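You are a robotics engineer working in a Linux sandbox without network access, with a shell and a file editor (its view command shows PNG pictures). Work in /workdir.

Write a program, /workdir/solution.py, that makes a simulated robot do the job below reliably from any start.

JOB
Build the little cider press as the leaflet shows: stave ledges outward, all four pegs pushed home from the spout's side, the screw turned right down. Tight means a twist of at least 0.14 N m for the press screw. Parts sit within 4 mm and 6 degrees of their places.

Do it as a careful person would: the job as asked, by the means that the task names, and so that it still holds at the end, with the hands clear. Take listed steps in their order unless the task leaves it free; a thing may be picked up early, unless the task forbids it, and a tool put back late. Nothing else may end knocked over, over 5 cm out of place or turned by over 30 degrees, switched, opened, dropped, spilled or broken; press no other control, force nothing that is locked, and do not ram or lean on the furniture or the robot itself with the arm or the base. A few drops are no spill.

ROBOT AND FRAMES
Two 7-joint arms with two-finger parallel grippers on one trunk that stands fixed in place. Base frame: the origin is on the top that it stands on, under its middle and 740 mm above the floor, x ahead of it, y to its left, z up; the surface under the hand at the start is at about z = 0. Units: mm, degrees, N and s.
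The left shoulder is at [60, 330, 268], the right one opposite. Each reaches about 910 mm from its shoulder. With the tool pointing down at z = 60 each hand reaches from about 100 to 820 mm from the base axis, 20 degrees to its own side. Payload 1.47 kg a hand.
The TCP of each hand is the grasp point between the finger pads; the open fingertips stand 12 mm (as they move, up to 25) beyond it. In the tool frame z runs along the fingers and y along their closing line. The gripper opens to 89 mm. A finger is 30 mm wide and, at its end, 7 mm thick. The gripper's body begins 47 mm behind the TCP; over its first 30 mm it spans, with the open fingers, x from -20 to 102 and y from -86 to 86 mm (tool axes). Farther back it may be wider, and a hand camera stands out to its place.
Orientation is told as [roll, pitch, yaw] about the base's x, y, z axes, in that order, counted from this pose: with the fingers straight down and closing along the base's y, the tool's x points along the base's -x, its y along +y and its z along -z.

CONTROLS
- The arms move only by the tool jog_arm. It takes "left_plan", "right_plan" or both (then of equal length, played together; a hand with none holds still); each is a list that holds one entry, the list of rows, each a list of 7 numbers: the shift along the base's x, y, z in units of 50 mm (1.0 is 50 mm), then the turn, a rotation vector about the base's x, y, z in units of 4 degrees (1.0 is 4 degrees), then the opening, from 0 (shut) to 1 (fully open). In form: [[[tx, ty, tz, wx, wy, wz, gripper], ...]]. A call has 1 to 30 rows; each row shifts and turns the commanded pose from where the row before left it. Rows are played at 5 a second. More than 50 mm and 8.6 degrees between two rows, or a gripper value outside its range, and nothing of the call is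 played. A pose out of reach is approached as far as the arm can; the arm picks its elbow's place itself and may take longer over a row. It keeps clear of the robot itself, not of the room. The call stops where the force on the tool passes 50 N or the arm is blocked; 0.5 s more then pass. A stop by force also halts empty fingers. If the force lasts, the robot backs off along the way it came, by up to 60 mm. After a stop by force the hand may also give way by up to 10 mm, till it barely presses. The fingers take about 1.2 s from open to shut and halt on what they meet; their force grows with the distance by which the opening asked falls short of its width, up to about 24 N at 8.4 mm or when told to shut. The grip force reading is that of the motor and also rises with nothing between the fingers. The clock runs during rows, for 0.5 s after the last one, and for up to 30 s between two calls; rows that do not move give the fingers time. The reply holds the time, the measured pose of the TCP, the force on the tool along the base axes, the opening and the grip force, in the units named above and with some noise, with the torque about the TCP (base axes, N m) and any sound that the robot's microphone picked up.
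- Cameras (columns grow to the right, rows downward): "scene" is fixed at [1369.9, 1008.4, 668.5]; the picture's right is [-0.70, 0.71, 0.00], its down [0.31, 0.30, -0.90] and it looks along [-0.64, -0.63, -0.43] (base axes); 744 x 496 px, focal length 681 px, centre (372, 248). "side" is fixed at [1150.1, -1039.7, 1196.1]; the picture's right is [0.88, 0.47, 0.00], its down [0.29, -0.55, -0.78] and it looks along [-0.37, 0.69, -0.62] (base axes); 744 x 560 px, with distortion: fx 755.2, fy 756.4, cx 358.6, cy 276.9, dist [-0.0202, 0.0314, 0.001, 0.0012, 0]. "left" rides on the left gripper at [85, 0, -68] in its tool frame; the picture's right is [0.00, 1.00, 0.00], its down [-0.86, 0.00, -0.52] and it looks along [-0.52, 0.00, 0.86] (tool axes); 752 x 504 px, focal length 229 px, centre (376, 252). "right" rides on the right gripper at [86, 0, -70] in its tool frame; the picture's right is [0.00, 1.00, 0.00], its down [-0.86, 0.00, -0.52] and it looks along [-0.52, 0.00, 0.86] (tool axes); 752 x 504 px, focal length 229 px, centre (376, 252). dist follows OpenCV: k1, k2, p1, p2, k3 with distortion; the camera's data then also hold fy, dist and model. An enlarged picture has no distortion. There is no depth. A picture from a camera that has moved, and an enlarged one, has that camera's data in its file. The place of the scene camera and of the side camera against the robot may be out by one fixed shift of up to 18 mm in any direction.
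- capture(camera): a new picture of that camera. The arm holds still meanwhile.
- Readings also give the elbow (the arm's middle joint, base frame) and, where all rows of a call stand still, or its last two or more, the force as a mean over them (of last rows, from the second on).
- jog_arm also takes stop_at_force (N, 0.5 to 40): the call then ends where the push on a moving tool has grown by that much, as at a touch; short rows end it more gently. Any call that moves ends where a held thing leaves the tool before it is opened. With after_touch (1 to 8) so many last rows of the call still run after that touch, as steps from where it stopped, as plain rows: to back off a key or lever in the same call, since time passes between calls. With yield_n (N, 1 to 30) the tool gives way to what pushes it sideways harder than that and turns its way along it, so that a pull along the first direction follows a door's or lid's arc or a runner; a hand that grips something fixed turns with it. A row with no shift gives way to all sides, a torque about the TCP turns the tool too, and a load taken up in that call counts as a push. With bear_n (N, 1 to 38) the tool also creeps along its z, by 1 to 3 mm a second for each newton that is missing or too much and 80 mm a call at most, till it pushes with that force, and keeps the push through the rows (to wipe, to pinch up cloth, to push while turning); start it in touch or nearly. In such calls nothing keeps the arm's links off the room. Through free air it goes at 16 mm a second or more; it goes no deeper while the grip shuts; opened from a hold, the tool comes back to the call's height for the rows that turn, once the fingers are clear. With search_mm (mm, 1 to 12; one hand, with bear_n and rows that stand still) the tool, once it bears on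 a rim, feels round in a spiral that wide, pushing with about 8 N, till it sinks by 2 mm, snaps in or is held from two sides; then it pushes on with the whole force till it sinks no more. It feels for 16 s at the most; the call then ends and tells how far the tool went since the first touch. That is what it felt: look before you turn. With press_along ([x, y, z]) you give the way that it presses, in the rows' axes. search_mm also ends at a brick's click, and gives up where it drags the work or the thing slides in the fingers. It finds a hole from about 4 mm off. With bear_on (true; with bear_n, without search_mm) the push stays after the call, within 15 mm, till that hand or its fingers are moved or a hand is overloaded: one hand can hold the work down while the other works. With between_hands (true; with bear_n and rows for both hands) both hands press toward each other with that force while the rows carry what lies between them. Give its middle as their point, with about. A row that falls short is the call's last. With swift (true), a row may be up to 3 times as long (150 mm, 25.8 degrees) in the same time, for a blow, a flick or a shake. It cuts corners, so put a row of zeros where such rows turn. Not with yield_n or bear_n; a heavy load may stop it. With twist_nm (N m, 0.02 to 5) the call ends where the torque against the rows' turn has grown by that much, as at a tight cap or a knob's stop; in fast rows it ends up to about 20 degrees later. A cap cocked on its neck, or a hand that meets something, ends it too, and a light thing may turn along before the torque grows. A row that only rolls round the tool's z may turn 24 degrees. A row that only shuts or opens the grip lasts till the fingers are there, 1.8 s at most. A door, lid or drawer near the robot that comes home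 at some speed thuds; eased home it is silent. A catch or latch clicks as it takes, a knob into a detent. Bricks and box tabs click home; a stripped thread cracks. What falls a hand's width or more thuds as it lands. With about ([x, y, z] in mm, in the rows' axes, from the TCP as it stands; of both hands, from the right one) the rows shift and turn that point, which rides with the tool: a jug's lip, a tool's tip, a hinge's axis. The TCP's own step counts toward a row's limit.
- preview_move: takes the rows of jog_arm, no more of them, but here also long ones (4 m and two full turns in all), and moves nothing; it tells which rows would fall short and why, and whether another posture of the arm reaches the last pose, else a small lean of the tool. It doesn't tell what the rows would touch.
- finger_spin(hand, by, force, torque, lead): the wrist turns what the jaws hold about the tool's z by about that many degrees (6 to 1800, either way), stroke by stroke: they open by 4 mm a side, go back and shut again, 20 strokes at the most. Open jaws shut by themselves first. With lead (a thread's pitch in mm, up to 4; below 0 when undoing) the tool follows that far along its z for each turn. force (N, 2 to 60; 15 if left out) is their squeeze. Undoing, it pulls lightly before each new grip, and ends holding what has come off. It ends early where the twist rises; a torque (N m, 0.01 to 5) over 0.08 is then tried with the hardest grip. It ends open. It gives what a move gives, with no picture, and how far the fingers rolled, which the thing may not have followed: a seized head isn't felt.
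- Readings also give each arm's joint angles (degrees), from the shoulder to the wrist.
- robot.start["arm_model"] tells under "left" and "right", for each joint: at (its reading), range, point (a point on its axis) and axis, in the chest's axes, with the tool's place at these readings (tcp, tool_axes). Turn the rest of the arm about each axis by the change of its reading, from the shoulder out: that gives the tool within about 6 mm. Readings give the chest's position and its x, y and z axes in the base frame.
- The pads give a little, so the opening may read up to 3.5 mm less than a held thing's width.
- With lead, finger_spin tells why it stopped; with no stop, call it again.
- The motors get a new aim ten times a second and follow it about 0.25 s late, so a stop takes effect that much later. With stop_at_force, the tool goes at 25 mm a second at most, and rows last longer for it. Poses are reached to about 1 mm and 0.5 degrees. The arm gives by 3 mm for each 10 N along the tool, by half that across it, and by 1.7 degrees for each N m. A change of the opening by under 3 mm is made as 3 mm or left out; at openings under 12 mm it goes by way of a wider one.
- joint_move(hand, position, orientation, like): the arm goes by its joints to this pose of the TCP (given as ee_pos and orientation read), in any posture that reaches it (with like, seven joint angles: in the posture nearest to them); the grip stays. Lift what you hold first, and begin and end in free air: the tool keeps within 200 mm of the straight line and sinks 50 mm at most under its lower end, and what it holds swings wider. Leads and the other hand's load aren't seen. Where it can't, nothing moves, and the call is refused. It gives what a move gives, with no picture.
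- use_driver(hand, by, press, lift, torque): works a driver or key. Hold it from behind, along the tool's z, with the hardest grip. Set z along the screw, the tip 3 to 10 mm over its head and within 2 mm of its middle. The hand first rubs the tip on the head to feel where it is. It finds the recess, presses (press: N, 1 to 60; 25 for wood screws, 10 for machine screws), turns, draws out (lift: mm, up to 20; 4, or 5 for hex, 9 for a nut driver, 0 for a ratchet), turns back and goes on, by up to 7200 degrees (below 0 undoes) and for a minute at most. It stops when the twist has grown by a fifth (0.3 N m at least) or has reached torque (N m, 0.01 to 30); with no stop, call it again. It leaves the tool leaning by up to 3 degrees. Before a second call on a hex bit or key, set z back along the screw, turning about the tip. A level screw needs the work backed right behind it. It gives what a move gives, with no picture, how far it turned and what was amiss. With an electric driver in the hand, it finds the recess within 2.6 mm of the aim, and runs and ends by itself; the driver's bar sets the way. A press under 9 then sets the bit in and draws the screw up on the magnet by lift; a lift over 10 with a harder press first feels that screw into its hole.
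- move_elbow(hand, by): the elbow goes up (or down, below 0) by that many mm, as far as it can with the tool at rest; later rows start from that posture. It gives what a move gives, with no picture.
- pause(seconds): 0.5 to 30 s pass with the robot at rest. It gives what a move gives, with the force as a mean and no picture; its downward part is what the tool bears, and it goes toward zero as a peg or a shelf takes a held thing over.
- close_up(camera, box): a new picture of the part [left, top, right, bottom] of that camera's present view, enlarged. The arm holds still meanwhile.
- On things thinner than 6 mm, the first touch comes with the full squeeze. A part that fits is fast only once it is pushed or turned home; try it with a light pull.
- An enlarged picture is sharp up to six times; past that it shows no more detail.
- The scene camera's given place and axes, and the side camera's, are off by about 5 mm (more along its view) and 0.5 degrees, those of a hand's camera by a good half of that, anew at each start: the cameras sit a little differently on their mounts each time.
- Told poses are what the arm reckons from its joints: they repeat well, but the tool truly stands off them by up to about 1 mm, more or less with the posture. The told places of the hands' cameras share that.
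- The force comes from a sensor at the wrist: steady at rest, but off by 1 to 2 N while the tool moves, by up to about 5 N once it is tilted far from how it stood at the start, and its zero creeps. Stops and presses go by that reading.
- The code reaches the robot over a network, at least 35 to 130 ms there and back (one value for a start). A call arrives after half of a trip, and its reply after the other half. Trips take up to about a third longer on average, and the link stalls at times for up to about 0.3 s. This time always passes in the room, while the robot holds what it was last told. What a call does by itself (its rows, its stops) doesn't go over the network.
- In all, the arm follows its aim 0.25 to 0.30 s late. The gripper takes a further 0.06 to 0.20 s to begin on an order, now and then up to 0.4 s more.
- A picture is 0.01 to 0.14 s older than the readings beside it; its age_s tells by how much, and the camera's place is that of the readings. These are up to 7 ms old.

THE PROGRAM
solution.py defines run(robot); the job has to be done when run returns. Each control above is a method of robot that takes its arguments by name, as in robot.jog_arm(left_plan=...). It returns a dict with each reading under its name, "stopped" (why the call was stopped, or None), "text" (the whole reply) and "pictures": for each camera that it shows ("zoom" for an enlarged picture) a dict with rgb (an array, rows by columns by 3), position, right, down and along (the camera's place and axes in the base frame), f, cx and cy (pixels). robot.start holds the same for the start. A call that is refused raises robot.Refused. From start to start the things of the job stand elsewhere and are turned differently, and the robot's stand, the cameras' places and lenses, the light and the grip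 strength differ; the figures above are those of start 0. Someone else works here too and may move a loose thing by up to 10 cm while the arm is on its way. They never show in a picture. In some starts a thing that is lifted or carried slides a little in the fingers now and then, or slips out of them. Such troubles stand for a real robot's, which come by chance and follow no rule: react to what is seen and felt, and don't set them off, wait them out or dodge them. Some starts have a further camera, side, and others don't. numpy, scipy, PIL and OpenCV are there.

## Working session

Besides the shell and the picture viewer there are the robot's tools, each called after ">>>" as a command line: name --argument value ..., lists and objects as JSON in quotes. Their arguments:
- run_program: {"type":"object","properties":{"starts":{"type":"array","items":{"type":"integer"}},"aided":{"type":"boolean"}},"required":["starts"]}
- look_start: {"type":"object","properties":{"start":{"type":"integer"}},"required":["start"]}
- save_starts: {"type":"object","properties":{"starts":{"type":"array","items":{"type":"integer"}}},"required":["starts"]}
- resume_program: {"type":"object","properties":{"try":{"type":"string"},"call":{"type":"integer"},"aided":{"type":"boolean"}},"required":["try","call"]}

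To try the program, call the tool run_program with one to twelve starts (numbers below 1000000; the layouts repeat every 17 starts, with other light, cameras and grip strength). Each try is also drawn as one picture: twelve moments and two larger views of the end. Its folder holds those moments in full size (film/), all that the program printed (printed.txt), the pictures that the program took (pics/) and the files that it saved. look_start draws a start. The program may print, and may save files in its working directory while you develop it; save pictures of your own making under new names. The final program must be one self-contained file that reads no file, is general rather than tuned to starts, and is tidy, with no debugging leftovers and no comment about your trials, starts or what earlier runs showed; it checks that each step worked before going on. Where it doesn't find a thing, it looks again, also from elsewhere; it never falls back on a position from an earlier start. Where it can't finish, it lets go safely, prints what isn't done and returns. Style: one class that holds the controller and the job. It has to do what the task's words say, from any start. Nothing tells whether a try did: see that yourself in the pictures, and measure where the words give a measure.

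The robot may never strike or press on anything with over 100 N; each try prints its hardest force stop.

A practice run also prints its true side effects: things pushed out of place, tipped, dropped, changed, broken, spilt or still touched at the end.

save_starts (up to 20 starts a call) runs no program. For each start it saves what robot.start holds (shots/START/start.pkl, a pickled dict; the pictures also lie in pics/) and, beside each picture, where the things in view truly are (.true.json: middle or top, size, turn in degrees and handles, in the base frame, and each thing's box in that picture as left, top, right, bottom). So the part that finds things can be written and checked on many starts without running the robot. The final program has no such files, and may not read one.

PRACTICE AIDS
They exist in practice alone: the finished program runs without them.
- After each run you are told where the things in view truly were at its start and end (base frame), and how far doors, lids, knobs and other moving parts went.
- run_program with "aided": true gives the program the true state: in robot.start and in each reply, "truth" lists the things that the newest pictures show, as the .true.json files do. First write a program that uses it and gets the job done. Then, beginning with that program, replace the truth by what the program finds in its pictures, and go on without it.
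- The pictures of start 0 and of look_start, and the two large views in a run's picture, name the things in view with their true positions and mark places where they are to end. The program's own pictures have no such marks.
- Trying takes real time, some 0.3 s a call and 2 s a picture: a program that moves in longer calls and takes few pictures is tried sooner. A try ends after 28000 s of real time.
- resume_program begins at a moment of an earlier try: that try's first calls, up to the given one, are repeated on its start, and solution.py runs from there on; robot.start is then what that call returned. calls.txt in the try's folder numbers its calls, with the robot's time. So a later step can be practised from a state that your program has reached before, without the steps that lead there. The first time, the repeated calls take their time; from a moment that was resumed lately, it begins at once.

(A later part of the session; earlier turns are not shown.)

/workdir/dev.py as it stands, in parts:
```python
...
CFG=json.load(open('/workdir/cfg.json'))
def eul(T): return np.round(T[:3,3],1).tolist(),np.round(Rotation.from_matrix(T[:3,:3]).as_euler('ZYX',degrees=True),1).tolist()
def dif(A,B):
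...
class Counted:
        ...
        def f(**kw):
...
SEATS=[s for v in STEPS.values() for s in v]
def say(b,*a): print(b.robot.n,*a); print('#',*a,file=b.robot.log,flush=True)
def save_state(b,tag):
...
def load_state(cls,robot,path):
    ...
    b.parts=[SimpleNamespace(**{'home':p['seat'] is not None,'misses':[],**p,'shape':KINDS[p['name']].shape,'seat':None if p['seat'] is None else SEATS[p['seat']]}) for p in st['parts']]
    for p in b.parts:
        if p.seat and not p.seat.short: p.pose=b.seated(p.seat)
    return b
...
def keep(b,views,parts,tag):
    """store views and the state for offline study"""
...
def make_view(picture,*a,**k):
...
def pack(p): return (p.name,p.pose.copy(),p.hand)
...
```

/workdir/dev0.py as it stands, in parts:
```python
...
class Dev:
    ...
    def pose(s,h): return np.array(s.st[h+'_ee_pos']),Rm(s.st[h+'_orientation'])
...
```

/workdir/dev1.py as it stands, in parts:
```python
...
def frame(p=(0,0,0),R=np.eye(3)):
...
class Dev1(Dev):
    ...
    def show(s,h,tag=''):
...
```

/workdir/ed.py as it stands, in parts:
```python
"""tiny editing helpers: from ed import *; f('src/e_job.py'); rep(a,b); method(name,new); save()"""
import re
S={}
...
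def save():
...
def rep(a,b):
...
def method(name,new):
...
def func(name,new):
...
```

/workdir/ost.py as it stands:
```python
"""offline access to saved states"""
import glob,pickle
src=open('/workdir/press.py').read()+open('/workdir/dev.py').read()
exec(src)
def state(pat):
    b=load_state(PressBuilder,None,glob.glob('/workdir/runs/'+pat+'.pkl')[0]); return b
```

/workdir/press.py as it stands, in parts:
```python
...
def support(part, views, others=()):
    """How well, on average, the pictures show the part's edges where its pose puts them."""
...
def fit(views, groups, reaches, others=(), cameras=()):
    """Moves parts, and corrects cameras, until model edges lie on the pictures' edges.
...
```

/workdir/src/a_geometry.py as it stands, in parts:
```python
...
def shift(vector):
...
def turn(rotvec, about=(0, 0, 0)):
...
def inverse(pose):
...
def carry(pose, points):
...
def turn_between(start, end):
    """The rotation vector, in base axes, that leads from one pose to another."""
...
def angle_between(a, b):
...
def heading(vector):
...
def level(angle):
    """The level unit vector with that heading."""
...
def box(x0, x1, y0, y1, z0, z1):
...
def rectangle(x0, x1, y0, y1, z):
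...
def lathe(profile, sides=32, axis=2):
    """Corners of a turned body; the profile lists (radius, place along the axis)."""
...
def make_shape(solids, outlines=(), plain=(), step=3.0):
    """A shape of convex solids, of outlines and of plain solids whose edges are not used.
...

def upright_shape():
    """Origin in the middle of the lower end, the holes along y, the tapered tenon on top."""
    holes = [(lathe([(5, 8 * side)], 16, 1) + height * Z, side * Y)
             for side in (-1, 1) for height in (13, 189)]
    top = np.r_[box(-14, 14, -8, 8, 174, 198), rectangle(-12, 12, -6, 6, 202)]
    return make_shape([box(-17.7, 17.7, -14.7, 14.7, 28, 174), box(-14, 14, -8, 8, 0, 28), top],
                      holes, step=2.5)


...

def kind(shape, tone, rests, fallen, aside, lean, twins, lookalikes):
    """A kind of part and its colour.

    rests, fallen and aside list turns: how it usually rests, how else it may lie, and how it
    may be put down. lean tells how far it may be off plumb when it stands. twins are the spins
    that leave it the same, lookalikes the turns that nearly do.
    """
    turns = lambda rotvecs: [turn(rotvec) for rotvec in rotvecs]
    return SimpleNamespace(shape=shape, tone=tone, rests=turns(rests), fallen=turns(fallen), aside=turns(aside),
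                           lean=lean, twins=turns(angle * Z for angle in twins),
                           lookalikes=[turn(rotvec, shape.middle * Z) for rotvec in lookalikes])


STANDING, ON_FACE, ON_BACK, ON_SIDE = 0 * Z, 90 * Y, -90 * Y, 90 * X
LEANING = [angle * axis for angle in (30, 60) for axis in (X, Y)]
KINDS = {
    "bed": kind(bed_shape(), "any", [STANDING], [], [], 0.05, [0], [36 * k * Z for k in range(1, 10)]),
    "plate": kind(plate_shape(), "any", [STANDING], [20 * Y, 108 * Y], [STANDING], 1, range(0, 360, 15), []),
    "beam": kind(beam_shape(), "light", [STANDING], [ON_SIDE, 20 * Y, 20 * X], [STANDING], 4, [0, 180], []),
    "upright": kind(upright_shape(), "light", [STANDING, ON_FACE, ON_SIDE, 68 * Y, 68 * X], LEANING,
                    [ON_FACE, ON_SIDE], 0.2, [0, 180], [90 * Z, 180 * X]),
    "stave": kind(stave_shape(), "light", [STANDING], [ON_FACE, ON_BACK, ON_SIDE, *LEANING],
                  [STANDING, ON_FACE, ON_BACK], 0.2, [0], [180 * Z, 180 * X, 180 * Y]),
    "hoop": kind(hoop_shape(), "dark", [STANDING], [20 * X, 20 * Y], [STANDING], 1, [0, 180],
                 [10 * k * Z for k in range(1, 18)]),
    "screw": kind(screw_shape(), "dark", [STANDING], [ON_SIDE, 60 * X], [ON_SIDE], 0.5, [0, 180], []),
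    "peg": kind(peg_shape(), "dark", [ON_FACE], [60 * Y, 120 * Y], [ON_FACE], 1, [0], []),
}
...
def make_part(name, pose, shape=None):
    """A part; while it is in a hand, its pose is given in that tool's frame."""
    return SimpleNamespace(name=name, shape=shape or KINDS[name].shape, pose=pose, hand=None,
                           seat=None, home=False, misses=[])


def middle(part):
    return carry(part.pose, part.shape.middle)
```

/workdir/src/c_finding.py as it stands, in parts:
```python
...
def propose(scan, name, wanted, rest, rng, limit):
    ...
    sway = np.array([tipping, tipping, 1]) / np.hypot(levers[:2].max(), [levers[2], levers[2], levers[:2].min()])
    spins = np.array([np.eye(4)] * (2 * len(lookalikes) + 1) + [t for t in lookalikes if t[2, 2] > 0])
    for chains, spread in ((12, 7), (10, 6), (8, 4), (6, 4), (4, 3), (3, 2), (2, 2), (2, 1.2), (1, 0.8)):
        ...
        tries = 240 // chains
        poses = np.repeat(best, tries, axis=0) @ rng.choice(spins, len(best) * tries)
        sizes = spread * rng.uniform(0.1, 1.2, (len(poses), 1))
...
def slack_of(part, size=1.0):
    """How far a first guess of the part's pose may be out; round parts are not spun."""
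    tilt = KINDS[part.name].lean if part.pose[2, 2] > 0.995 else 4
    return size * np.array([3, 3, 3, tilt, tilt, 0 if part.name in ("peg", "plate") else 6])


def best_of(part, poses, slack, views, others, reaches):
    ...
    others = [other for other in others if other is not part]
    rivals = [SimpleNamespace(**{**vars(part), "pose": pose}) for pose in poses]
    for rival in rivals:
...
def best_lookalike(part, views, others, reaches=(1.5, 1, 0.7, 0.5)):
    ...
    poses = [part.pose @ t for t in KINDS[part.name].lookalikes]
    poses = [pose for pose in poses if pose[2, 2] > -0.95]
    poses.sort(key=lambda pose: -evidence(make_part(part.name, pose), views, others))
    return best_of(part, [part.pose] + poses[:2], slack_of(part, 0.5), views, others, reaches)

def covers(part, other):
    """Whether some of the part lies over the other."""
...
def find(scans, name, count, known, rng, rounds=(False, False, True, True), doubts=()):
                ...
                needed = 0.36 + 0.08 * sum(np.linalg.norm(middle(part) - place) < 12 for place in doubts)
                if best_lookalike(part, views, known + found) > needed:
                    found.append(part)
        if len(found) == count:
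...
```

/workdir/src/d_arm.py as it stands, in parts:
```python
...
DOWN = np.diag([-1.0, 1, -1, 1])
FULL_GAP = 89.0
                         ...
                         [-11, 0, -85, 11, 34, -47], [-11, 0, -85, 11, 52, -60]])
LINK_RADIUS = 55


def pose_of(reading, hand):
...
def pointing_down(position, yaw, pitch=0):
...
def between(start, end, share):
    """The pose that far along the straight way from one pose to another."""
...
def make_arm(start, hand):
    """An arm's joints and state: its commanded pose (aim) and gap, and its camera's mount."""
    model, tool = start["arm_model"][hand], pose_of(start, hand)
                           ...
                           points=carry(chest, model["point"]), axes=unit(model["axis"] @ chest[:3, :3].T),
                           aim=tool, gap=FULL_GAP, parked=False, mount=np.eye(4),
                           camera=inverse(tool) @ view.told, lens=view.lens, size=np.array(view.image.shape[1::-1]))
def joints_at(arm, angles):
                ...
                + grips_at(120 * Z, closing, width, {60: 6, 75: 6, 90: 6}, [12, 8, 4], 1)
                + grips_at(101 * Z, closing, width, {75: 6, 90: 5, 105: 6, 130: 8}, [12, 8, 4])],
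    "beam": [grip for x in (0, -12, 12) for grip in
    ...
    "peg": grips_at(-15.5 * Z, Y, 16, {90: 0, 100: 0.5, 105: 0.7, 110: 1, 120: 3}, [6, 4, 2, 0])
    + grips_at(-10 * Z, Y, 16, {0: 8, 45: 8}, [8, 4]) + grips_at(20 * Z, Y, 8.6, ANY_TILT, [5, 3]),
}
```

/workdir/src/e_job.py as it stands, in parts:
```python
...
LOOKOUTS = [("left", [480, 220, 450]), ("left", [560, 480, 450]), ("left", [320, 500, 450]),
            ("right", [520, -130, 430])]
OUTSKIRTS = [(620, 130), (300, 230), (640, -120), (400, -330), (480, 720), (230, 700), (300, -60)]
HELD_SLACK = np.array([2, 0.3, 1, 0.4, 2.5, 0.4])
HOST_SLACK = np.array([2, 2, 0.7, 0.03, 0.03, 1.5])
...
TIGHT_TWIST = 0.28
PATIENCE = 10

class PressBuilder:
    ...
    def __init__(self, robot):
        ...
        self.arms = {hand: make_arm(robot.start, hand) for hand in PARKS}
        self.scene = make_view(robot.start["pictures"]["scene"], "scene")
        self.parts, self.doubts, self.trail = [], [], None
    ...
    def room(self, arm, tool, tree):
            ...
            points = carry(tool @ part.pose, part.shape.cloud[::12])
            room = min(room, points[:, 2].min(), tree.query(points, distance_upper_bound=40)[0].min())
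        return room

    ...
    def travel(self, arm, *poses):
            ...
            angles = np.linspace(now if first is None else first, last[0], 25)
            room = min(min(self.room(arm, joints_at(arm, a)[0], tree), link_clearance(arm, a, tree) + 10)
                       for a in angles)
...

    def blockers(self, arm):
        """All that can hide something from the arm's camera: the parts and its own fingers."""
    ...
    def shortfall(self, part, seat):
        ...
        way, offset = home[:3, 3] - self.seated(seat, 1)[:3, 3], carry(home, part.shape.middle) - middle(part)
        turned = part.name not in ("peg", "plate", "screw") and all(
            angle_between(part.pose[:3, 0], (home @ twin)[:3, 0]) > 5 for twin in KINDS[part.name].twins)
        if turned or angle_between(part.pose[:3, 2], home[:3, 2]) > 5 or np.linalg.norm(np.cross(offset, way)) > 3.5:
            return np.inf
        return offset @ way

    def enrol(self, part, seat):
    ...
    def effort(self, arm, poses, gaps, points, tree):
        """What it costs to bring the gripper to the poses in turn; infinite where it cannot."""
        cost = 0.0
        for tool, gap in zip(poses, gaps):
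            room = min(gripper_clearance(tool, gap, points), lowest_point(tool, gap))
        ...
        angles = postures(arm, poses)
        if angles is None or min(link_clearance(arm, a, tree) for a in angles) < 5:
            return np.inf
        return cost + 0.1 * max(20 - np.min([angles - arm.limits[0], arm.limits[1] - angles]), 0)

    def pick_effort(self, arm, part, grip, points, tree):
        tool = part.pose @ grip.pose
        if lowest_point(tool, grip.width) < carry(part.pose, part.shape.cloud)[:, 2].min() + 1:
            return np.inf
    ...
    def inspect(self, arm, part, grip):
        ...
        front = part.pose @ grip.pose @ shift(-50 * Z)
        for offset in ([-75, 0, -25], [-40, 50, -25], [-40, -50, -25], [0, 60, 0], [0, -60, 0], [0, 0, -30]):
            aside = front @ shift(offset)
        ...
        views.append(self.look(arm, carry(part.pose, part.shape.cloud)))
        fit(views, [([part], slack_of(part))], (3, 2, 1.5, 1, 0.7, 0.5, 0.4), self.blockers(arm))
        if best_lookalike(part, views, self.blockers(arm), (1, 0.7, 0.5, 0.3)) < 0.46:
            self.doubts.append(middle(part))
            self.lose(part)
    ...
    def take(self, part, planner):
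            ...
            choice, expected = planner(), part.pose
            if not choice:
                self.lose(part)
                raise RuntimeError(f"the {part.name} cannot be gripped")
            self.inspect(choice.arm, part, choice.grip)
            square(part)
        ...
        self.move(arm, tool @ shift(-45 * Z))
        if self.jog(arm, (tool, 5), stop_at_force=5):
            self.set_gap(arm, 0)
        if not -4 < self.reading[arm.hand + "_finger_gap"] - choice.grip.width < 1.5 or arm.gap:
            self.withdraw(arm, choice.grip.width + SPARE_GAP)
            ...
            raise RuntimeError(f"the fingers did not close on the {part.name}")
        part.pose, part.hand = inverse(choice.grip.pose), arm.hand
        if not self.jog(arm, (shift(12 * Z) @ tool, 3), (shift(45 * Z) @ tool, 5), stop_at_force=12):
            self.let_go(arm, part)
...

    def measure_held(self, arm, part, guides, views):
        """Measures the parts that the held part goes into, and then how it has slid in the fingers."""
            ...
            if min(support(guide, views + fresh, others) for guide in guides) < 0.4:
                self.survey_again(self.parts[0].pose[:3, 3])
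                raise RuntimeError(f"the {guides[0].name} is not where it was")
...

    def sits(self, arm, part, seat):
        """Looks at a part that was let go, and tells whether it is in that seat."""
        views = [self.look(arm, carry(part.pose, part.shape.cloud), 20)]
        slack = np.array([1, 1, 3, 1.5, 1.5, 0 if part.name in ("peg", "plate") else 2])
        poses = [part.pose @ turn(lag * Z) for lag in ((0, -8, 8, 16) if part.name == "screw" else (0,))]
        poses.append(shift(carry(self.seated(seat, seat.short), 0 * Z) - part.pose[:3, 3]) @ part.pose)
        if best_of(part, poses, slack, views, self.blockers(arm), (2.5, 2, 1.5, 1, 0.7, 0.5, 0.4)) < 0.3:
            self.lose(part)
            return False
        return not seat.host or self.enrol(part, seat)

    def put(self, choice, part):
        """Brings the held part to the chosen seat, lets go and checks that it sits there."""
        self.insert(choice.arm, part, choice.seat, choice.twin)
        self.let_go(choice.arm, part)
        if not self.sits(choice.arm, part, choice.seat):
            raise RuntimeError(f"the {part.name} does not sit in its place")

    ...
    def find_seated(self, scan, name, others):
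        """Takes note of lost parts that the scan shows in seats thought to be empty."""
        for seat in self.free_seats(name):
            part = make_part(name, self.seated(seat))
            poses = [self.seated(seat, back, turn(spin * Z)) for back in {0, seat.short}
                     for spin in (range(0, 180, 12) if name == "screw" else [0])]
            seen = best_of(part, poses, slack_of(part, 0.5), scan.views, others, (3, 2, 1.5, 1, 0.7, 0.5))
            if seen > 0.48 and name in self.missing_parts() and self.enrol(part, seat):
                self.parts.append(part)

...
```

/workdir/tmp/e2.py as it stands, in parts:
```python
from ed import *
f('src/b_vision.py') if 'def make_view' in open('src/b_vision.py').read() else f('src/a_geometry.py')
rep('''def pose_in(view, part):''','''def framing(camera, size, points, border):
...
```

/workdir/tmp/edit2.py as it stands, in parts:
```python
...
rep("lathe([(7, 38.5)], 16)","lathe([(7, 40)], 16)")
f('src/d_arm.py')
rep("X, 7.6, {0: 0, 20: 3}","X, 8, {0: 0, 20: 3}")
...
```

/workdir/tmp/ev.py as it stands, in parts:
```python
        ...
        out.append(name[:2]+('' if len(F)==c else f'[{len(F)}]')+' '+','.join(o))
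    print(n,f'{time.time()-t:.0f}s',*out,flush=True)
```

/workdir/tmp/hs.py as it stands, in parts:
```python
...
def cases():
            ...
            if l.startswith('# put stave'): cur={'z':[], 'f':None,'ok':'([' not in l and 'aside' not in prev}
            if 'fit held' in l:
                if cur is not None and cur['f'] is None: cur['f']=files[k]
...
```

View /workdir/tmp/m1.png

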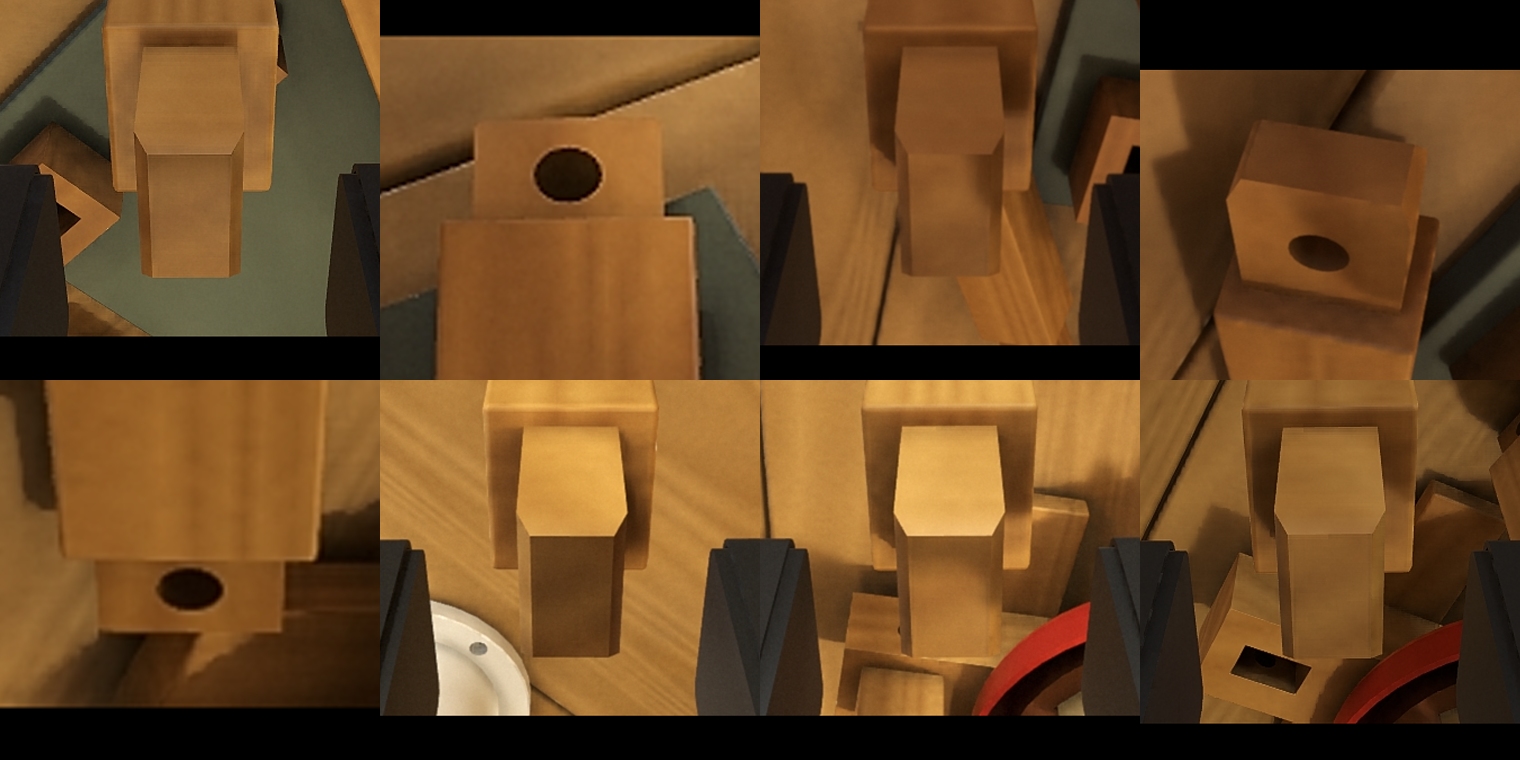

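```bash
cd /workdir && cp -r src tmp/src_027 && cat > tmp/e1.py <<'EOF'
import sys; sys.path.insert(0,'/workdir')
from ed import *
f('src/a_geometry.py')
func('upright_shape','''
def upright_shape():
    """Origin in the middle of one end, the holes along y; both ends are alike."""
    holes = [(lathe([(5, 8 * side)], 16, 1) + height * Z, side * Y)
             for side in (-1, 1) for height in (13, 189)]
    tenon = np.r_[rectangle(-12, 12, -6, 6, 0), box(-14, 14, -8, 8, 3.5, 28)]
    return make_shape([box(-17.7, 17.7, -14.7, 14.7, 28, 174), tenon, 202 * Z - tenon], holes, step=2.5)
''')
func('kind','''
def kind(shape, tone, rests, fallen, aside, lean, twins, lookalikes):
    """A kind of part and its colour.

    rests, fallen and aside list turns: how it usually rests, how else it may lie, and how it
    may be put down. lean tells how far it may be off plumb when it stands. twins are the turns
    that leave it the same, lookalikes those that nearly do.
    """
    turns = lambda rotvecs, about=(0, 0, 0): [turn(rotvec, about) for rotvec in rotvecs]
    return SimpleNamespace(shape=shape, tone=tone, rests=turns(rests), fallen=turns(fallen), aside=turns(aside),
                           lean=lean, twins=turns([0 * Z, *twins], shape.middle * Z),
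                           lookalikes=turns(lookalikes, shape.middle * Z))


def spins(step, end=360):
    return [angle * Z for angle in range(step, end, step)]
''')
rep('''[], [], 0.05, [0], [36 * k * Z for k in range(1, 10)]),''','''[], [], 0.05, [], spins(36)),''')
rep('''[STANDING], 1, range(0, 360, 15), []),''','''[STANDING], 1, spins(15), []),''')
rep('''[STANDING], 4, [0, 180], []),''','''[STANDING], 4, spins(180), []),''')
rep('''0.2, [0, 180], [90 * Z, 180 * X]),''','''0.2, [180 * X, 180 * Y, 180 * Z], [90 * Z]),''')
rep('''0.2, [0], [180 * Z, 180 * X, 180 * Y]),''','''0.2, [], [180 * X, 180 * Y, 180 * Z]),''')
rep('''[STANDING], 1, [0, 180],
                 [10 * k * Z for k in range(1, 18)]),''','''[STANDING], 1, spins(180), spins(10, 180)),''')
rep('''0.5, [0, 180], []),''','''0.5, spins(180), []),''')
rep('''[ON_FACE], 1, [0], []),''','''[ON_FACE], 1, [], []),''')
rep('''    """A part; while it is in a hand, its pose is given in that tool's frame."""
    return SimpleNamespace(name=name, shape=shape or KINDS[name].shape, pose=pose, hand=None,
                           seat=None, home=False, misses=[])
''','''    """A part; in a hand, its pose now and when it was gripped are given in that tool's frame."""
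    return SimpleNamespace(name=name, shape=shape or KINDS[name].shape, pose=pose, hand=None,
                           gripped=None, seat=None, home=False, misses=[])


def changed(thing, **changes):
    """A copy of a part or a grip with some of its fields changed."""
    return SimpleNamespace(**{**vars(thing), **changes})
''')
rep('''def middle(part):
    return carry(part.pose, part.shape.middle)''','''def middle(part):
    return carry(part.pose, part.shape.middle)


def cloud(part):
    return carry(part.pose, part.shape.cloud)''')

f('src/c_finding.py')
rep('''    spins = np.array([np.eye(4)] * (2''','''    swaps = np.array([np.eye(4)] * (2''')
rep('''rng.choice(spins, len(best)''','''rng.choice(swaps, len(best)''')
rep('''if part.pose[2, 2] > 0.995 else 4''','''if abs(part.pose[2, 2]) > 0.995 else 4''')
rep('''[SimpleNamespace(**{**vars(part), "pose": pose}) for pose in poses]''','''[changed(part, pose=pose) for pose in poses]''')
rep('''    poses = [pose for pose in poses if pose[2, 2] > -0.95]
''','''    poses = [pose for pose in poses if pose[2, 2] > -0.95 or part.pose[2, 2] < -0.95]
''')
rep('''                if best_lookalike(part, views, known + found) > needed:
''','''                if best_lookalike(part, views, known + found) > needed and cloud(part)[:, 2].min() > -4:
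''')
rep('''def covers(part, other):''','''def measure(part, views, others, rng):
    """Fits a part from near its pose, and from poses around that if the fit is poor; returns its support."""
    reaches, start = (3, 2, 1.5, 1, 0.7, 0.5, 0.4), part.pose
    fit(views, [([part], slack_of(part))], reaches, others)
    seen = best_lookalike(part, views, others, (1, 0.7, 0.5, 0.3))
    if seen > 0.62:
        return seen
    poses = [shift(rng.uniform(-5, 5, 3)) @ turn(rng.uniform(-1200, 1200) / part.shape.radius ** 1.2 * Z, middle(part))
             @ start for _ in range(20)]
    best_of(part, [part.pose, *poses], slack_of(part), views, others, reaches)
    return best_lookalike(part, views, others, (1, 0.7, 0.5, 0.3))


def covers(part, other):''')

f('src/d_arm.py')
rep('''{75: 6, 90: 5, 105: 6, 130: 8}, [12, 8, 4])],''','''{50: 8, 75: 6, 90: 5}, [12, 8, 4])],''')
rep('''grips_at(20 * Z, Y, 8.6, ANY_TILT, [5, 3]),
}''','''grips_at(20 * Z, Y, 8.6, ANY_TILT, [5, 3]),
}
GRIPS["upright"] += [changed(grip, pose=turn(180 * X, 101 * Z) @ grip.pose) for grip in GRIPS["upright"]]''')
rep('''aim=tool, gap=FULL_GAP, parked=False, mount=np.eye(4),''','''aim=tool, gap=FULL_GAP, parked=False, mount=np.eye(4), body=None, shunned=[],''')
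rep('''    """An arm's joints and state: its commanded pose (aim) and gap, and its camera's mount."""''',
'''    """An arm's joints and state.

    aim and gap are what it was last told, mount is how its camera truly sits, body holds the rest
    of the robot, and shunned lists poses that it failed to get to.
    """''')
func('link_clearance','''
def skeleton(arm, angles):
    """Points along the arm: six each in the upper arm, forearm, wrist, hand and gripper."""
    tool, points, _ = joints_at(arm, angles)
    corners = np.r_[points[2:5], carry(tool, np.outer([-247, -190, -30], Z))]
    return np.linspace(corners[:-1], corners[1:], 6, axis=1).reshape(-1, 3)


def body_around(arm, other, park):
    """A tree of points in the middle of the arms' stands, of the mast and of the parked other arm."""
    stands = [np.linspace(a.points[1] * [1, 1, 0], a.points[1], 10) for a in (arm, other)]
    mast = np.linspace([-70, 0, 0], [-70, 0, 700], 24)
    return cKDTree(np.concatenate([*stands, mast, skeleton(other, postures(other, [park])[0])]))


def link_clearance(arm, angles, tree):
    """The distance from the arm's links to the table, the points in the tree and the robot's body."""
    points = skeleton(arm, angles)
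    return min(tree.query(points[:-6], distance_upper_bound=120)[0].min(), points[:-6, 2].min(),
               arm.body.query(points[6:])[0].min() - BODY_RADIUS) - LINK_RADIUS
''')
rep('''LINK_RADIUS = 55
''','''LINK_RADIUS = 55
BODY_RADIUS = 90
''')

f('src/e_job.py')
rep('''            ("right", [520, -130, 430])]''','''            ("right", [520, -130, 430]), ("right", [290, -50, 550])]''')
rep('''HELD_SLACK = np.array([2, 0.3, 1, 0.4, 2.5, 0.4])''','''HELD_SLACK = np.array([0.35, 0.2, 1, 0.3, 0.3, 0.3])''')
rep('''PATIENCE = 10''','''PATIENCE = 14''')
rep('''        self.scene = make_view(robot''','''        for arm, other in itertools.permutations(self.arms.values()):
            arm.body = body_around(arm, other, PARKS[other.hand])
        self.scene = make_view(robot''')
rep('''            room = min(room, points[:, 2].min(), tree.query(points, distance_upper_bound=40)[0].min())
''','''            room = min(room, points[:, 2].min(), tree.query(points, distance_upper_bound=40)[0].min(),
                       arm.body.query(points)[0].min() - BODY_RADIUS)
''')
method('travel','''
    def routes(self, arm, poses):
        """Yields ever higher ways to the first pose, in a posture that also reaches the others.

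        A way is (the least room on it, the pose to rise to, the pose to sink from, its joint angles).
        """
        tree, now = self.obstacles()[1], np.array(self.reading[arm.hand + "_joint angles"])
        for height in (0, *range(120, 481, 30)):
            up, over = (self.within_reach(arm, pose, height) for pose in (arm.aim, poses[0]))
            first, last = solve_joints(arm, up, now), postures(arm, [over, *poses])
            if last is None:
                continue
            angles = np.linspace(now if first is None else first, last[0], 25)
            room = min(min(self.room(arm, joints_at(arm, a)[0], tree), link_clearance(arm, a, tree) + 10)
                       for a in angles)
            for end, top in ((arm.aim, up), (poses[0], over)):
                rooms = [self.room(arm, between(end, top, share), tree) for share in np.linspace(0, 1, 8)]
                if min(rooms) < min(rooms[0] - 2, 8):
                    room = min(room, *rooms)
            yield room, up, over, last[0]

    def swing(self, arm, poses):
        """Goes over the obstacles to the first of the poses; tells whether there was a way."""
        routes = []
        for route in self.routes(arm, poses):
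            routes.append(route)
            if route[0] > 18:
                break
        room, up, over, angles = max(routes, key=lambda route: route[0], default=(0, None, None, None))
        if room < 4:
            return False
        if np.linalg.norm(up - arm.aim) > 1:
            self.move(arm, up)
        try:
            self.reading = self.robot.joint_move(
                hand=arm.hand, position=over[:3, 3].tolist(), like=angles.tolist(),
                orientation=Rotation.from_matrix((over @ DOWN)[:3, :3]).as_euler("xyz", degrees=True).tolist())
        except self.robot.Refused:
            return False
        return self.arrived(arm, over) and self.jog(arm, (poses[0], 20))

    def travel(self, arm, *poses):
        """Parks the other arm and goes to the first of the poses, if need be by way of a high pose."""
        for other in self.arms.values():
            if other is not arm and not other.parked and poses[0] is not PARKS[arm.hand]:
                self.travel(other, PARKS[other.hand])
                other.parked = True
        if self.swing(arm, poses):
            return
        outwards = heading(poses[0][:3, 3] + arm.aim[:3, 3] - 2 * arm.points[0])
        high = pointing_down(arm.points[0] + 400 * level(outwards) + 210 * Z, outwards + 180)
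        if not (self.swing(arm, [high]) and self.swing(arm, poses)):
            arm.shunned.append(poses[-1])
            raise RuntimeError(f"there is no free way for the {arm.hand} arm")
''')
rep('''    def blockers(self, arm):''','''    def views_from_afar(self, points, guides, others):
        """The scene camera's picture of the points, lined up on the guides; none if they do not show."""
        if not guides:
            return []
        view = self.look_from_afar(np.r_[points, [middle(guide) for guide in guides]], 30)
        fit([view], [(guides, np.zeros(6))], (3, 2, 1.5, 1, 0.7, 0.5), others, [([view], SCENE_SLACK)])
        return [view] if min(support(guide, [view], others) for guide in guides) > 0.3 else []

    def blockers(self, arm):''')
rep('''        turned = part.name not in ("peg", "plate", "screw") and all(
            angle_between(part.pose[:3, 0], (home @ twin)[:3, 0]) > 5 for twin in KINDS[part.name].twins)
        if turned or angle_between(part.pose[:3, 2], home[:3, 2]) > 5 or np.linalg.norm(np.cross(offset, way)) > 3.5:
            return np.inf
        return offset @ way
''','''        if part.name in ("peg", "plate", "screw"):
            askew = angle_between(part.pose[:3, 2], home[:3, 2])
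        else:
            askew = min(np.linalg.norm(turn_between(part.pose, home @ twin)) for twin in KINDS[part.name].twins)
        return offset @ way if askew < 5.5 and np.linalg.norm(np.cross(offset, way)) < 3.5 else np.inf
''')
rep('''        cost = 0.0
        for tool, gap in zip(poses, gaps):''','''        cost, failures = 0.0, sum(any(close(pose, bad, 50, 20) for pose in poses) for bad in arm.shunned)
        for tool, gap in zip(poses, gaps):''')
rep('''        if angles is None or min(link_clearance(arm, a, tree) for a in angles) < 5:
            return np.inf
        return cost + 0.1 * max(20 - np.min([angles - arm.limits[0], arm.limits[1] - angles]), 0)
''','''        if angles is None or failures > 1 or min(link_clearance(arm, a, tree) for a in angles) < 5:
            return np.inf
        margin, folding = np.min([angles - arm.limits[0], arm.limits[1] - angles]), np.max(angles, axis=0)[3]
        return cost + 0.1 * max(20 - margin, 0) + 0.3 * max(folding - 135, 0) + 6 * failures
''')
rep('''([-75, 0, -25], [-40, 50, -25], [-40, -50, -25], [0, 60, 0], [0, -60, 0], [0, 0, -30])''','''([-60, 45, -25], [-60, -45, -25], [-75, 0, -25], [0, 60, 0], [0, -60, 0], [0, 0, -30])''')
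rep('''        fit(views, [([part], slack_of(part))], (3, 2, 1.5, 1, 0.7, 0.5, 0.4), self.blockers(arm))
        if best_lookalike(part, views, self.blockers(arm), (1, 0.7, 0.5, 0.3)) < 0.46:
''','''        if measure(part, views, self.blockers(arm), self.rng) < 0.48:
''')
rep('''            if not choice:
                self.lose(part)
                raise RuntimeError(f"the {part.name} cannot be gripped")''','''            if not choice:
                self.doubts.append(middle(part))
                self.lose(part)
                raise RuntimeError(f"the {part.name} cannot be gripped")''')
rep('''        if self.jog(arm, (tool, 5), stop_at_force=5):
            self.set_gap(arm, 0)
''','''        landed = self.jog(arm, (tool, 5), stop_at_force=5)
        error = carry(inverse(self.tool(arm)), tool[:3, 3])
        if landed:
            self.set_gap(arm, 0)
''')
rep('''< 1.5 or arm.gap:''','''< 1.5 or not landed:''')
rep('''        part.pose, part.hand = inverse(choice.grip.pose), arm.hand
''','''        part.pose = part.gripped = shift(error * [1, 0, 1]) @ inverse(choice.grip.pose)
        part.hand = arm.hand
''')
method('measure_held','''
    def measure_guides(self, arm, guides, views):
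        """Measures the parts that the held part goes into; the rest of the press follows them."""
        if not guides:
            return
        before, others = guides[0].pose, self.blockers(arm)
        fit(views, [(guides, HOST_SLACK)], (3, 2, 1.5, 1, 0.7, 0.5, 0.4, 0.3), others)
        self.follow(guides, before)
        if min(support(guide, views, others) for guide in guides) < 0.4:
            self.survey_again(self.parts[0].pose[:3, 3])
            raise RuntimeError(f"the {guides[0].name} is not where it was")

    def measure_held(self, arm, part, guides):
        """Measures how far the held part has slid down, or has turned, since it was gripped."""
        others = [other for other in self.blockers(arm) if other is not part]
        points, sinking = self.tool(arm) @ part.pose, self.tool(arm)[2, :3] * [-1, 0, -1]
        points = carry(points, part.shape.cloud)
        views, best = [self.look(arm, points, 25), *self.views_from_afar(points, guides, [part, *others])], -1
        for widest in (0, 24, 72):
            poses = [shift(slide * sinking) @ turn(angle * Y, 14 * Z) @ part.gripped
                     for angle in range(-widest, widest + 1, 4) for slide in range(0, 16, 5 if widest else 3)]
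            rival = changed(part)
            seen = best_of(rival, poses, HELD_SLACK * (5 if widest else 1), views, others, (3, 2, 1.5, 1, 0.7, 0.5))
            if seen > best + 0.07:
                part.pose, best = rival.pose, seen
            if support(part, views[:1], others) > 0.52:
                break
        fit(views[:1], [([part], HELD_SLACK * [1, 1, 0, 1, 1, 1])], (1, 0.7, 0.5, 0.4, 0.3), others)
''')
method('insert','''
    def guides_of(self, seat):
        """The parts that lead a part into that seat."""
        return [part for part in self.parts if part.name == ("upright" if seat.name == "beam" else seat.host)]

    def insert(self, arm, part, seat, twin):
        """Brings the held part into its seat, looking at both before each try."""
        guides, place = self.guides_of(seat), lambda back: self.seated(seat, back, twin)
        holding = lambda back: place(back) @ inverse(part.pose)
        way, peek = place(0)[:3, 3] - place(1)[:3, 3], np.eye(4)
        lead = carry(place(0), part.shape.cloud) @ way
        tip = part.shape.cloud[lead > lead.max() - 2].mean(0)
        if part.name == "beam":
            across = place(0)[:3, 1] * np.sign(place(0)[:3, 1] @ (arm.points[0] - place(0)[:3, 3]))
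            peek = shift(110 * across + 10 * Z)
        self.travel(arm, peek @ holding(seat.clear), holding(seat.clear), holding(seat.short))
        for offset in seat.feel:
            views = [self.look(arm, carry(guide.pose, guide.shape.points)) for guide in guides]
            self.measure_guides(arm, guides, views)
            self.measure_held(arm, part, guides)
            if not close(arm.aim, holding(seat.clear), 3, 3):
                self.move(arm, holding(seat.clear), 10)
            if self.jog(arm, (holding(seat.entry + 6), 5), stop_at_force=4):
                near = self.look(arm, carry(self.tool(arm) @ part.pose, part.shape.cloud), 25)
                self.measure_guides(arm, guides, [*views, near])
                if self.enter(arm, part, seat, twin @ shift(offset), tip):
                    return
            if not self.jog(arm, (shift(-10 * way) @ arm.aim, 3), (shift(-8 * way) @ holding(seat.clear), 8),
                            stop_at_force=9):
                return
            self.move(arm, peek @ holding(seat.clear), 20)
        raise RuntimeError(f"the {part.name} did not go into its place")

    def enter(self, arm, part, seat, twin, tip):
        """Lines the held part up just before its seat and pushes it in gently; tells whether it went in."""
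        place = lambda back: self.seated(seat, back, twin)
        way, poised = place(0)[:3, 3] - place(1)[:3, 3], place(seat.entry + 3.5)
        steered = lambda: shift(carry(poised, tip) - carry(self.tool(arm) @ part.pose, tip)) @ arm.aim
        self.jog(arm, (steered(), 2), stop_at_force=4)
        aim = between(arm.aim, steered(), 0.7)
        legs = [(seat.entry + 2, 2), (seat.entry - 4, 1), (seat.short + 3, 4), (seat.short - seat.beyond, 1)]
        self.jog(arm, *((shift((seat.entry + 3.5 - back) * way) @ aim, step)
                        for back, step in legs[2 * (seat.entry == 0):]), stop_at_force=4)
        return (carry(place(seat.short), tip) - carry(self.tool(arm) @ part.pose, tip)) @ way < 6
''')
method('steer','')
method('sits','''
    def sits(self, arm, part, seat):
        """Looks at a part that was let go, and tells whether it is in that seat."""
        others = self.blockers(arm)
        views = [self.look(arm, cloud(part), 20)]
        if part.name != "screw":
            views += self.views_from_afar(cloud(part), self.guides_of(seat), others)
        slack = np.array([1, 1, 3, 1.5, 1.5, 0 if part.name in ("peg", "plate") else 2])
        poses = [part.pose @ turn(lag * Z) for lag in ((0, -8, 8, 16) if part.name == "screw" else (0,))]
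        poses += [shift(carry(self.seated(seat, back), part.shape.middle) - middle(part)) @ part.pose
                  for back in np.linspace(seat.short, seat.entry, 4)]
        best_of(part, poses, slack, views, others, (2.5, 2, 1.5, 1, 0.7, 0.5, 0.4))
        if support(part, views[:1], others) < 0.3:
            self.lose(part)
            return False
        return not seat.host or self.enrol(part, seat)
''')
rep('''            if seen > 0.48 and name in self.missing_parts() and self.enrol(part, seat):
                self.parts.append(part)''','''            if seen > 0.48 and name in self.missing_parts():
                self.enrol(part, seat)
                self.parts.append(part)''')
rep('''for back in {0, seat.short}
''','''for back in {0, seat.short, seat.entry}
''')
rep('''shows in seats thought to be empty.''','''shows in, or just before, seats thought to be empty.''')
S['s']=S['s'].replace('carry(part.pose, part.shape.cloud)','cloud(part)')
save()
EOF
./p tmp/e1.py && cat > devrun.py <<'EOF'
B=None
def L(*a): print('#',*a,file=B.robot.log,flush=True)
def snap(views,parts,others,who):
    keep(B,views,([(p.name,a,p.hand,p.pose.copy()) for p,a in parts],[pack(o) for o in others]),who)
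    L(' fit',who,*[f"{p.name} {dif(a,p.pose)} s{'/'.join(f'{support(p,[v],list(others)):.2f}' for v in views)}" for p,a in parts])
_bl=best_lookalike
def best_lookalike(part,views,others,*a):
    r=_bl(part,views,others,*a); part.support=r; return r
_me=measure
def measure(part,views,others,rng):
    a=part.pose; r=_me(part,views,others,rng); snap(views,[(part,a)],others,'inspect'); return r
_bo=best_of
def best_of(part,*a):
    r=_bo(part,*a); part.fitted=part.pose; return r
import contextlib
@contextlib.contextmanager
def zooms(s):
    V=[]; zm=s.zoom; own='zoom' in s.__dict__; s.zoom=lambda *x:(V.append(zm(*x)),V[-1])[1]
    try: yield V
    finally:
        if own: s.zoom=zm
        else: del s.zoom
class Dev(PressBuilder):
    def inspect(s,arm,part,grip):
        L('inspect',part.name,eul(part.pose),arm.hand,'grip',eul(grip.pose),grip.width); return super().inspect(arm,part,grip)
    def measure_held(s,arm,part,guides):
        t=time.time()
        with zooms(s) as V: super().measure_held(arm,part,guides)
        keep(s,V,([(part.name,part.gripped,part.hand,part.pose.copy())],[pack(o) for o in s.blockers(arm)]),'held')
        D=part.pose@inverse(part.gripped)
        L(' fit held',part.name,dif(shift(14*Z),D@shift(14*Z)),'s'+'/'.join(f'{support(part,[v],s.blockers(arm)):.2f}' for v in V),f'{time.time()-t:.0f}s')
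    def measure_guides(s,arm,guides,views):
        a=[g.pose for g in guides]
        try: super().measure_guides(arm,guides,views)
        finally:
            if guides: L(' fit guide',guides[0].name,dif(a[0],guides[0].pose),f'{support(guides[0],views,s.blockers(arm)):.2f}')
    def enter(s,arm,part,seat,twin,tip):
        r=super().enter(arm,part,seat,twin,tip); L(' enter',r,dif(s.seated(seat,seat.short,twin),s.tool(arm)@part.pose)); return r
    def calibrate_scene(s,bed):
        with zooms(s) as V: super().calibrate_scene(bed)
        V[0].pose=s.scene.pose; snap(V,[(bed,bed.pose)],[],'scene'); L(' scene',dif(s.scene.told,s.scene.pose))
    def sits(s,arm,part,seat):
        a=part.pose
        with zooms(s) as V: r=super().sits(arm,part,seat)
        q=changed(part,pose=part.fitted); O=[o for o in s.blockers(arm) if o is not part]
        snap(V,[(q,a)],O,'sits'); L(' sits',r,'short',round(s.shortfall(q,seat),1) if seat.host else dif(s.seated(seat),q.pose)); return r
    def swing(s,arm,poses):
        r=super().swing(arm,poses)
        if not r: L(' no swing',arm.hand,eul(arm.aim),eul(poses[0]))
        return r
    def put(s,c,part):
        L('put',part.name,c.arm.hand,'cost',round(c.cost,1),[i for i,x in enumerate(SEATS) if x is c.seat] or eul(c.seat.pose)); super().put(c,part)
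    def survey_again(s,spot):
        t=time.time(); old=list(s.parts); super().survey_again(spot)
        say(s,'survey_again',spot.round(),'new',[(p.name,eul(p.pose),round(getattr(p,'support',-1),2)) for p in s.parts if not any(p is o for o in old)],'missing',s.missing_parts(),round(time.time()-t))
    def scan(s,arm,position):
        sc=super().scan(arm,position); keep(s,sc.views,([],[pack(p) for p in s.parts]),'scan'); return sc
    def set_aside(s,part,seats): say(s,'aside',part.name); super().set_aside(part,seats)
    def survey(s):
        t=time.time(); super().survey(); say(s,'survey',round(time.time()-t),s.missing_parts())
        for p in s.parts: L('  found',p.name,eul(p.pose),round(p.support,2))
    def work(s):
        save_state(s,[p.name for p in s.parts if p.seat][-1:])
        if sum(p.seat is not None for p in s.parts)>=CFG.get('parts',99): s.setbacks=99; return
        try: return super().work()
        except Exception as e: L('EXC',e); print(s.robot.n,end=' '); raise
if os.path.exists('/workdir/devx.py'): exec(open('/workdir/devx.py').read())
def run(robot):
    global B
    t=time.time()
    if robot.start['clock']==0: B=Dev(Counted(robot))
    else: B=load_state(Dev,robot,CFG['state'])
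    try: B.build()
    except Exception: traceback.print_exc(limit=-3,file=sys.stdout)
    save_state(B,'end'); print('placed',sum(p.seat is not None for p in B.parts),'real',round(time.time()-t))
EOF
python3 - <<'EOF'
s=open('/workdir/dev.py').read()
s=s.replace("""    for p in b.parts:
        if p.seat and not p.seat.short""","""    for a,o in itertools.permutations(b.arms.values()): a.body=body_around(a,o,PARKS[o.hand]); a.shunned=getattr(a,'shunned',[])
    for p in b.parts:
        if getattr(p,'gripped',None) is None: p.gripped=p.pose
        if p.seat and not p.seat.short""")
open('/workdir/dev.py','w').write(s)
EOF
./p build.py; ./p build.py dev.py; cat tmp/fk.py; for s in 4 12 6 13; do echo == $s; grep "^#state\|EXC" runs/027_start$s/log.txt | grep -B1 EXC | head -8; done
```

```text
from ost import *
import sys
class Stop(Exception): pass
class Fake:
    Refused=ValueError
    def __getattr__(s,k):
        def f(**kw):
            print(k,{a:np.round(v,1).tolist() if a!='hand' else v for a,v in kw.items() if 'plan' not in a}); raise Stop
        return f
for st in sys.argv[1:]:
    b=state(st); b.robot=Fake()
    try: b.work()
    except Stop: pass
    except RuntimeError as e: print('ERR',e)
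== 4
#state 358 ['hoop']
# EXC the upright cannot be gripped
--
#state 393 ['hoop']
# EXC it found no way there; nothing moved
#state 404 ['hoop']
# EXC it found no way there; nothing moved
#state 405 ['hoop']
== 12
#state 317 ['stave']
# EXC the fingers did not close on the stave
--
#state 350 ['stave']
# EXC the hoop is not where it was
--
#state 369 ['stave']
# EXC the fingers did not close on the hoop
== 6
#state 406 ['hoop']
# EXC no free way for the left arm
#state 406 ['hoop']
# EXC no free way for the left arm
#state 406 ['hoop']
# EXC no free way for the left arm
#state 406 ['hoop']
# EXC no free way for the left arm
== 13
#state 82 []
# EXC it found no way there; nothing moved
#state 93 []
# EXC it found no way there; nothing moved
#state 94 []
# EXC it found no way there; nothing moved
#state 95 []
# EXC it found no way there; nothing moved
```

```bash
cd /workdir && grep -B12 "cannot be gripped" runs/027_start12/log.txt | grep "^#" | cut -c1-200 | head; grep -B22 "cannot be gripped" runs/027_start4/log.txt | grep "^#" | cut -c1-200| head; cat > tmp/fk.py <<'EOF'
import sys; sys.path.insert(0,'/workdir')
from ost import *
class Stop(Exception): pass
class Fake:
    Refused=ValueError
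    def __getattr__(s,k):
        def f(**kw):
            print(k,{a:np.round(v,1).tolist() if a!='hand' else v for a,v in kw.items() if 'plan' not in a}); raise Stop
        return f
class T(PressBuilder):
    def inspect(s,arm,part,grip): print('inspect',part.name,eul(part.pose),arm.hand,eul(part.pose@grip.pose),'grip',eul(grip.pose)); super().inspect(arm,part,grip)
    def plan_aside(s,part,seats):
        t=time.time(); c=super().plan_aside(part,seats); print('aside',part.name,c and (c.cost,c.arm.hand,eul(c.seat.pose),eul(c.seat.pose@c.grip.pose)),round(time.time()-t)); return c
    def swing(s,arm,poses):
        print('swing',arm.hand,eul(arm.aim),eul(poses[0]),[round(r[0]) for r in s.routes(arm,poses)]); return super().swing(arm,poses)
for st in sys.argv[1:]:
    b=state(st); b.robot=Fake(); b.__class__=T; print('==',st)
    try: b.work()
    except Stop: pass
    except RuntimeError as e: print('ERR',e)
EOF
./p tmp/fk.py 027_start4/state358 027_start4/state393 027_start6/state406 027_start13/state82
```

```text
#  fit held hoop [-0.1  -0.33 -4.5  -4.77  0.09  0.06] s0.70/0.66 bed [ 0.82 -0.91  0.26  0.    0.    0.11] s0.63/0.76 cam [-0.14 -0.33]
#  fit held hoop [ 0.04  0.07  0.19 -0.13  0.02 -0.04] s0.70/0.69 bed [ 0.07  0.   -0.07  0.   -0.   -0.01] s0.58/0.77 cam [-0.13 -0.29]
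#  fit sits hoop [  0.58  -0.04  -0.77  -0.19  -0.03 179.94] s0.52
#  sits True off [ 0.  0.  0.  0. -0.  0.]
#state 402 ['hoop']
# aside upright
# EXC the upright cannot be gripped
#  fit inspect hoop [ 0.57 -0.08  0.49  0.56  0.18  0.32] s0.63
# put hoop left cost 1.2 [10]
#  fit held hoop [-0.1   0.8   2.08 -0.8   0.14 -0.08] s0.41/0.68 bed [ 0.44  0.14 -0.17 -0.    0.01 -0.03] s0.77/0.75 cam [ 0.07 -0.56]
#  fit held hoop [ 0.04  0.16  0.29  0.04 -0.03  0.01] s0.41/0.69 bed [-0.   -0.04  0.13 -0.    0.01  0.02] s0.76/0.75 cam [ 0.1  -0.67]
#  fit sits hoop [   0.5    -0.49   -1.26   -0.21    0.3  -179.74] s0.51
#  sits True off [ 0.  0.  0. -0. -0. -0.]
#state 358 ['hoop']
# aside upright
# EXC the upright cannot be gripped
== 027_start4/state358
inspect plate ([468.9, 455.6, 10.8], [65.8, 0.0, -0.0]) left ([468.8, 455.6, 109.6], [155.8, 0.0, -180.0]) grip ([0.0, 0.0, 98.8], [90.0, 0.0, 180.0])
swing left ([526.9, 192.2, 213.8], [-5.4, -0.6, 179.8]) ([542.0, 472.1, 184.6], [155.8, 0.0, -180.0]) [37, 37, 37, 37, 39, 40, 40, 40, 40, 40, 40, 40, 40, 40]
joint_move {'hand': 'left', 'position': [542.0, 472.1, 184.6], 'like': [-16.4, 8.7, 0.0, 113.8, 0.0, 57.5, 139.4], 'orientation': [-0.0, -0.0, -24.2]}
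== 027_start4/state393
inspect upright ([377.1, 464.9, 68.5], [-53.8, 13.1, -103.6]) left ([475.5, 542.3, 49.6], [-131.6, -42.2, 162.2]) grip ([0.0, -10.7, 126.2], [-90.0, 60.0, 180.0])
swing left ([384.5, 494.9, 313.8], [-0.0, -12.0, 180.0]) ([473.7, 603.2, 98.5], [-131.6, -42.2, 162.2]) [20, 38, 40, 40, 40, 40, 40, 20, 20, 20, 20, 20, 40, 20]
joint_move {'hand': 'left', 'position': [473.7, 603.2, 98.5], 'like': [-34.4, 55.3, 7.3, 58.5, -10.2, 111.6, -166.0], 'orientation': [17.8, 42.2, 48.4]}
== 027_start6/state406
inspect upright ([316.6, 346.3, 18.3], [102.8, -14.0, 86.1]) left ([476.8, 377.9, 37.0], [-147.4, -53.7, 155.9]) grip ([0.0, 8.2, 164.2], [90.0, 30.0, 180.0])
swing left ([463.6, 68.9, 254.2], [-89.7, 0.3, -179.7]) ([544.0, 382.0, 80.3], [-147.4, -53.7, 155.9]) []
swing left ([463.6, 68.9, 254.2], [-89.7, 0.3, -179.7]) ([449.2, 238.4, 478.0], [-13.3, 0.0, 180.0]) [15, 15, 15, 15, 15, 15, 26, 40, 40, 40, 40, 40, 40, 40]
jog_arm {}
== 027_start13/state82
aside upright (np.float64(12.471858543443004), 'right', ([148.6, 381.4, 14.7], [45.0, 0.0, 90.0]), ([260.4, 269.6, 28.9], [135.0, -30.0, 180.0])) 7
inspect upright ([419.8, 406.3, 19.7], [4.0, -14.7, 66.4]) right ([410.1, 266.1, 93.6], [95.6, -6.2, 165.2]) grip ([0.0, 14.2, 158.2], [90.0, 60.0, 180.0])
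swing right ([450.3, -159.9, 343.3], [-0.0, -12.0, 180.0]) ([441.0, 200.1, 170.6], [95.6, -6.2, 165.2]) [40, 40, 40, 40, 40, 40, 40, 40, 40, 40, 40, 40, 40, 40]
joint_move {'hand': 'right', 'position': [441.0, 200.1, 170.6], 'like': [57.6, 28.4, -1.6, 92.6, -9.6, 45.3, -32.6], 'orientation': [14.8, 6.2, -84.4]}
```

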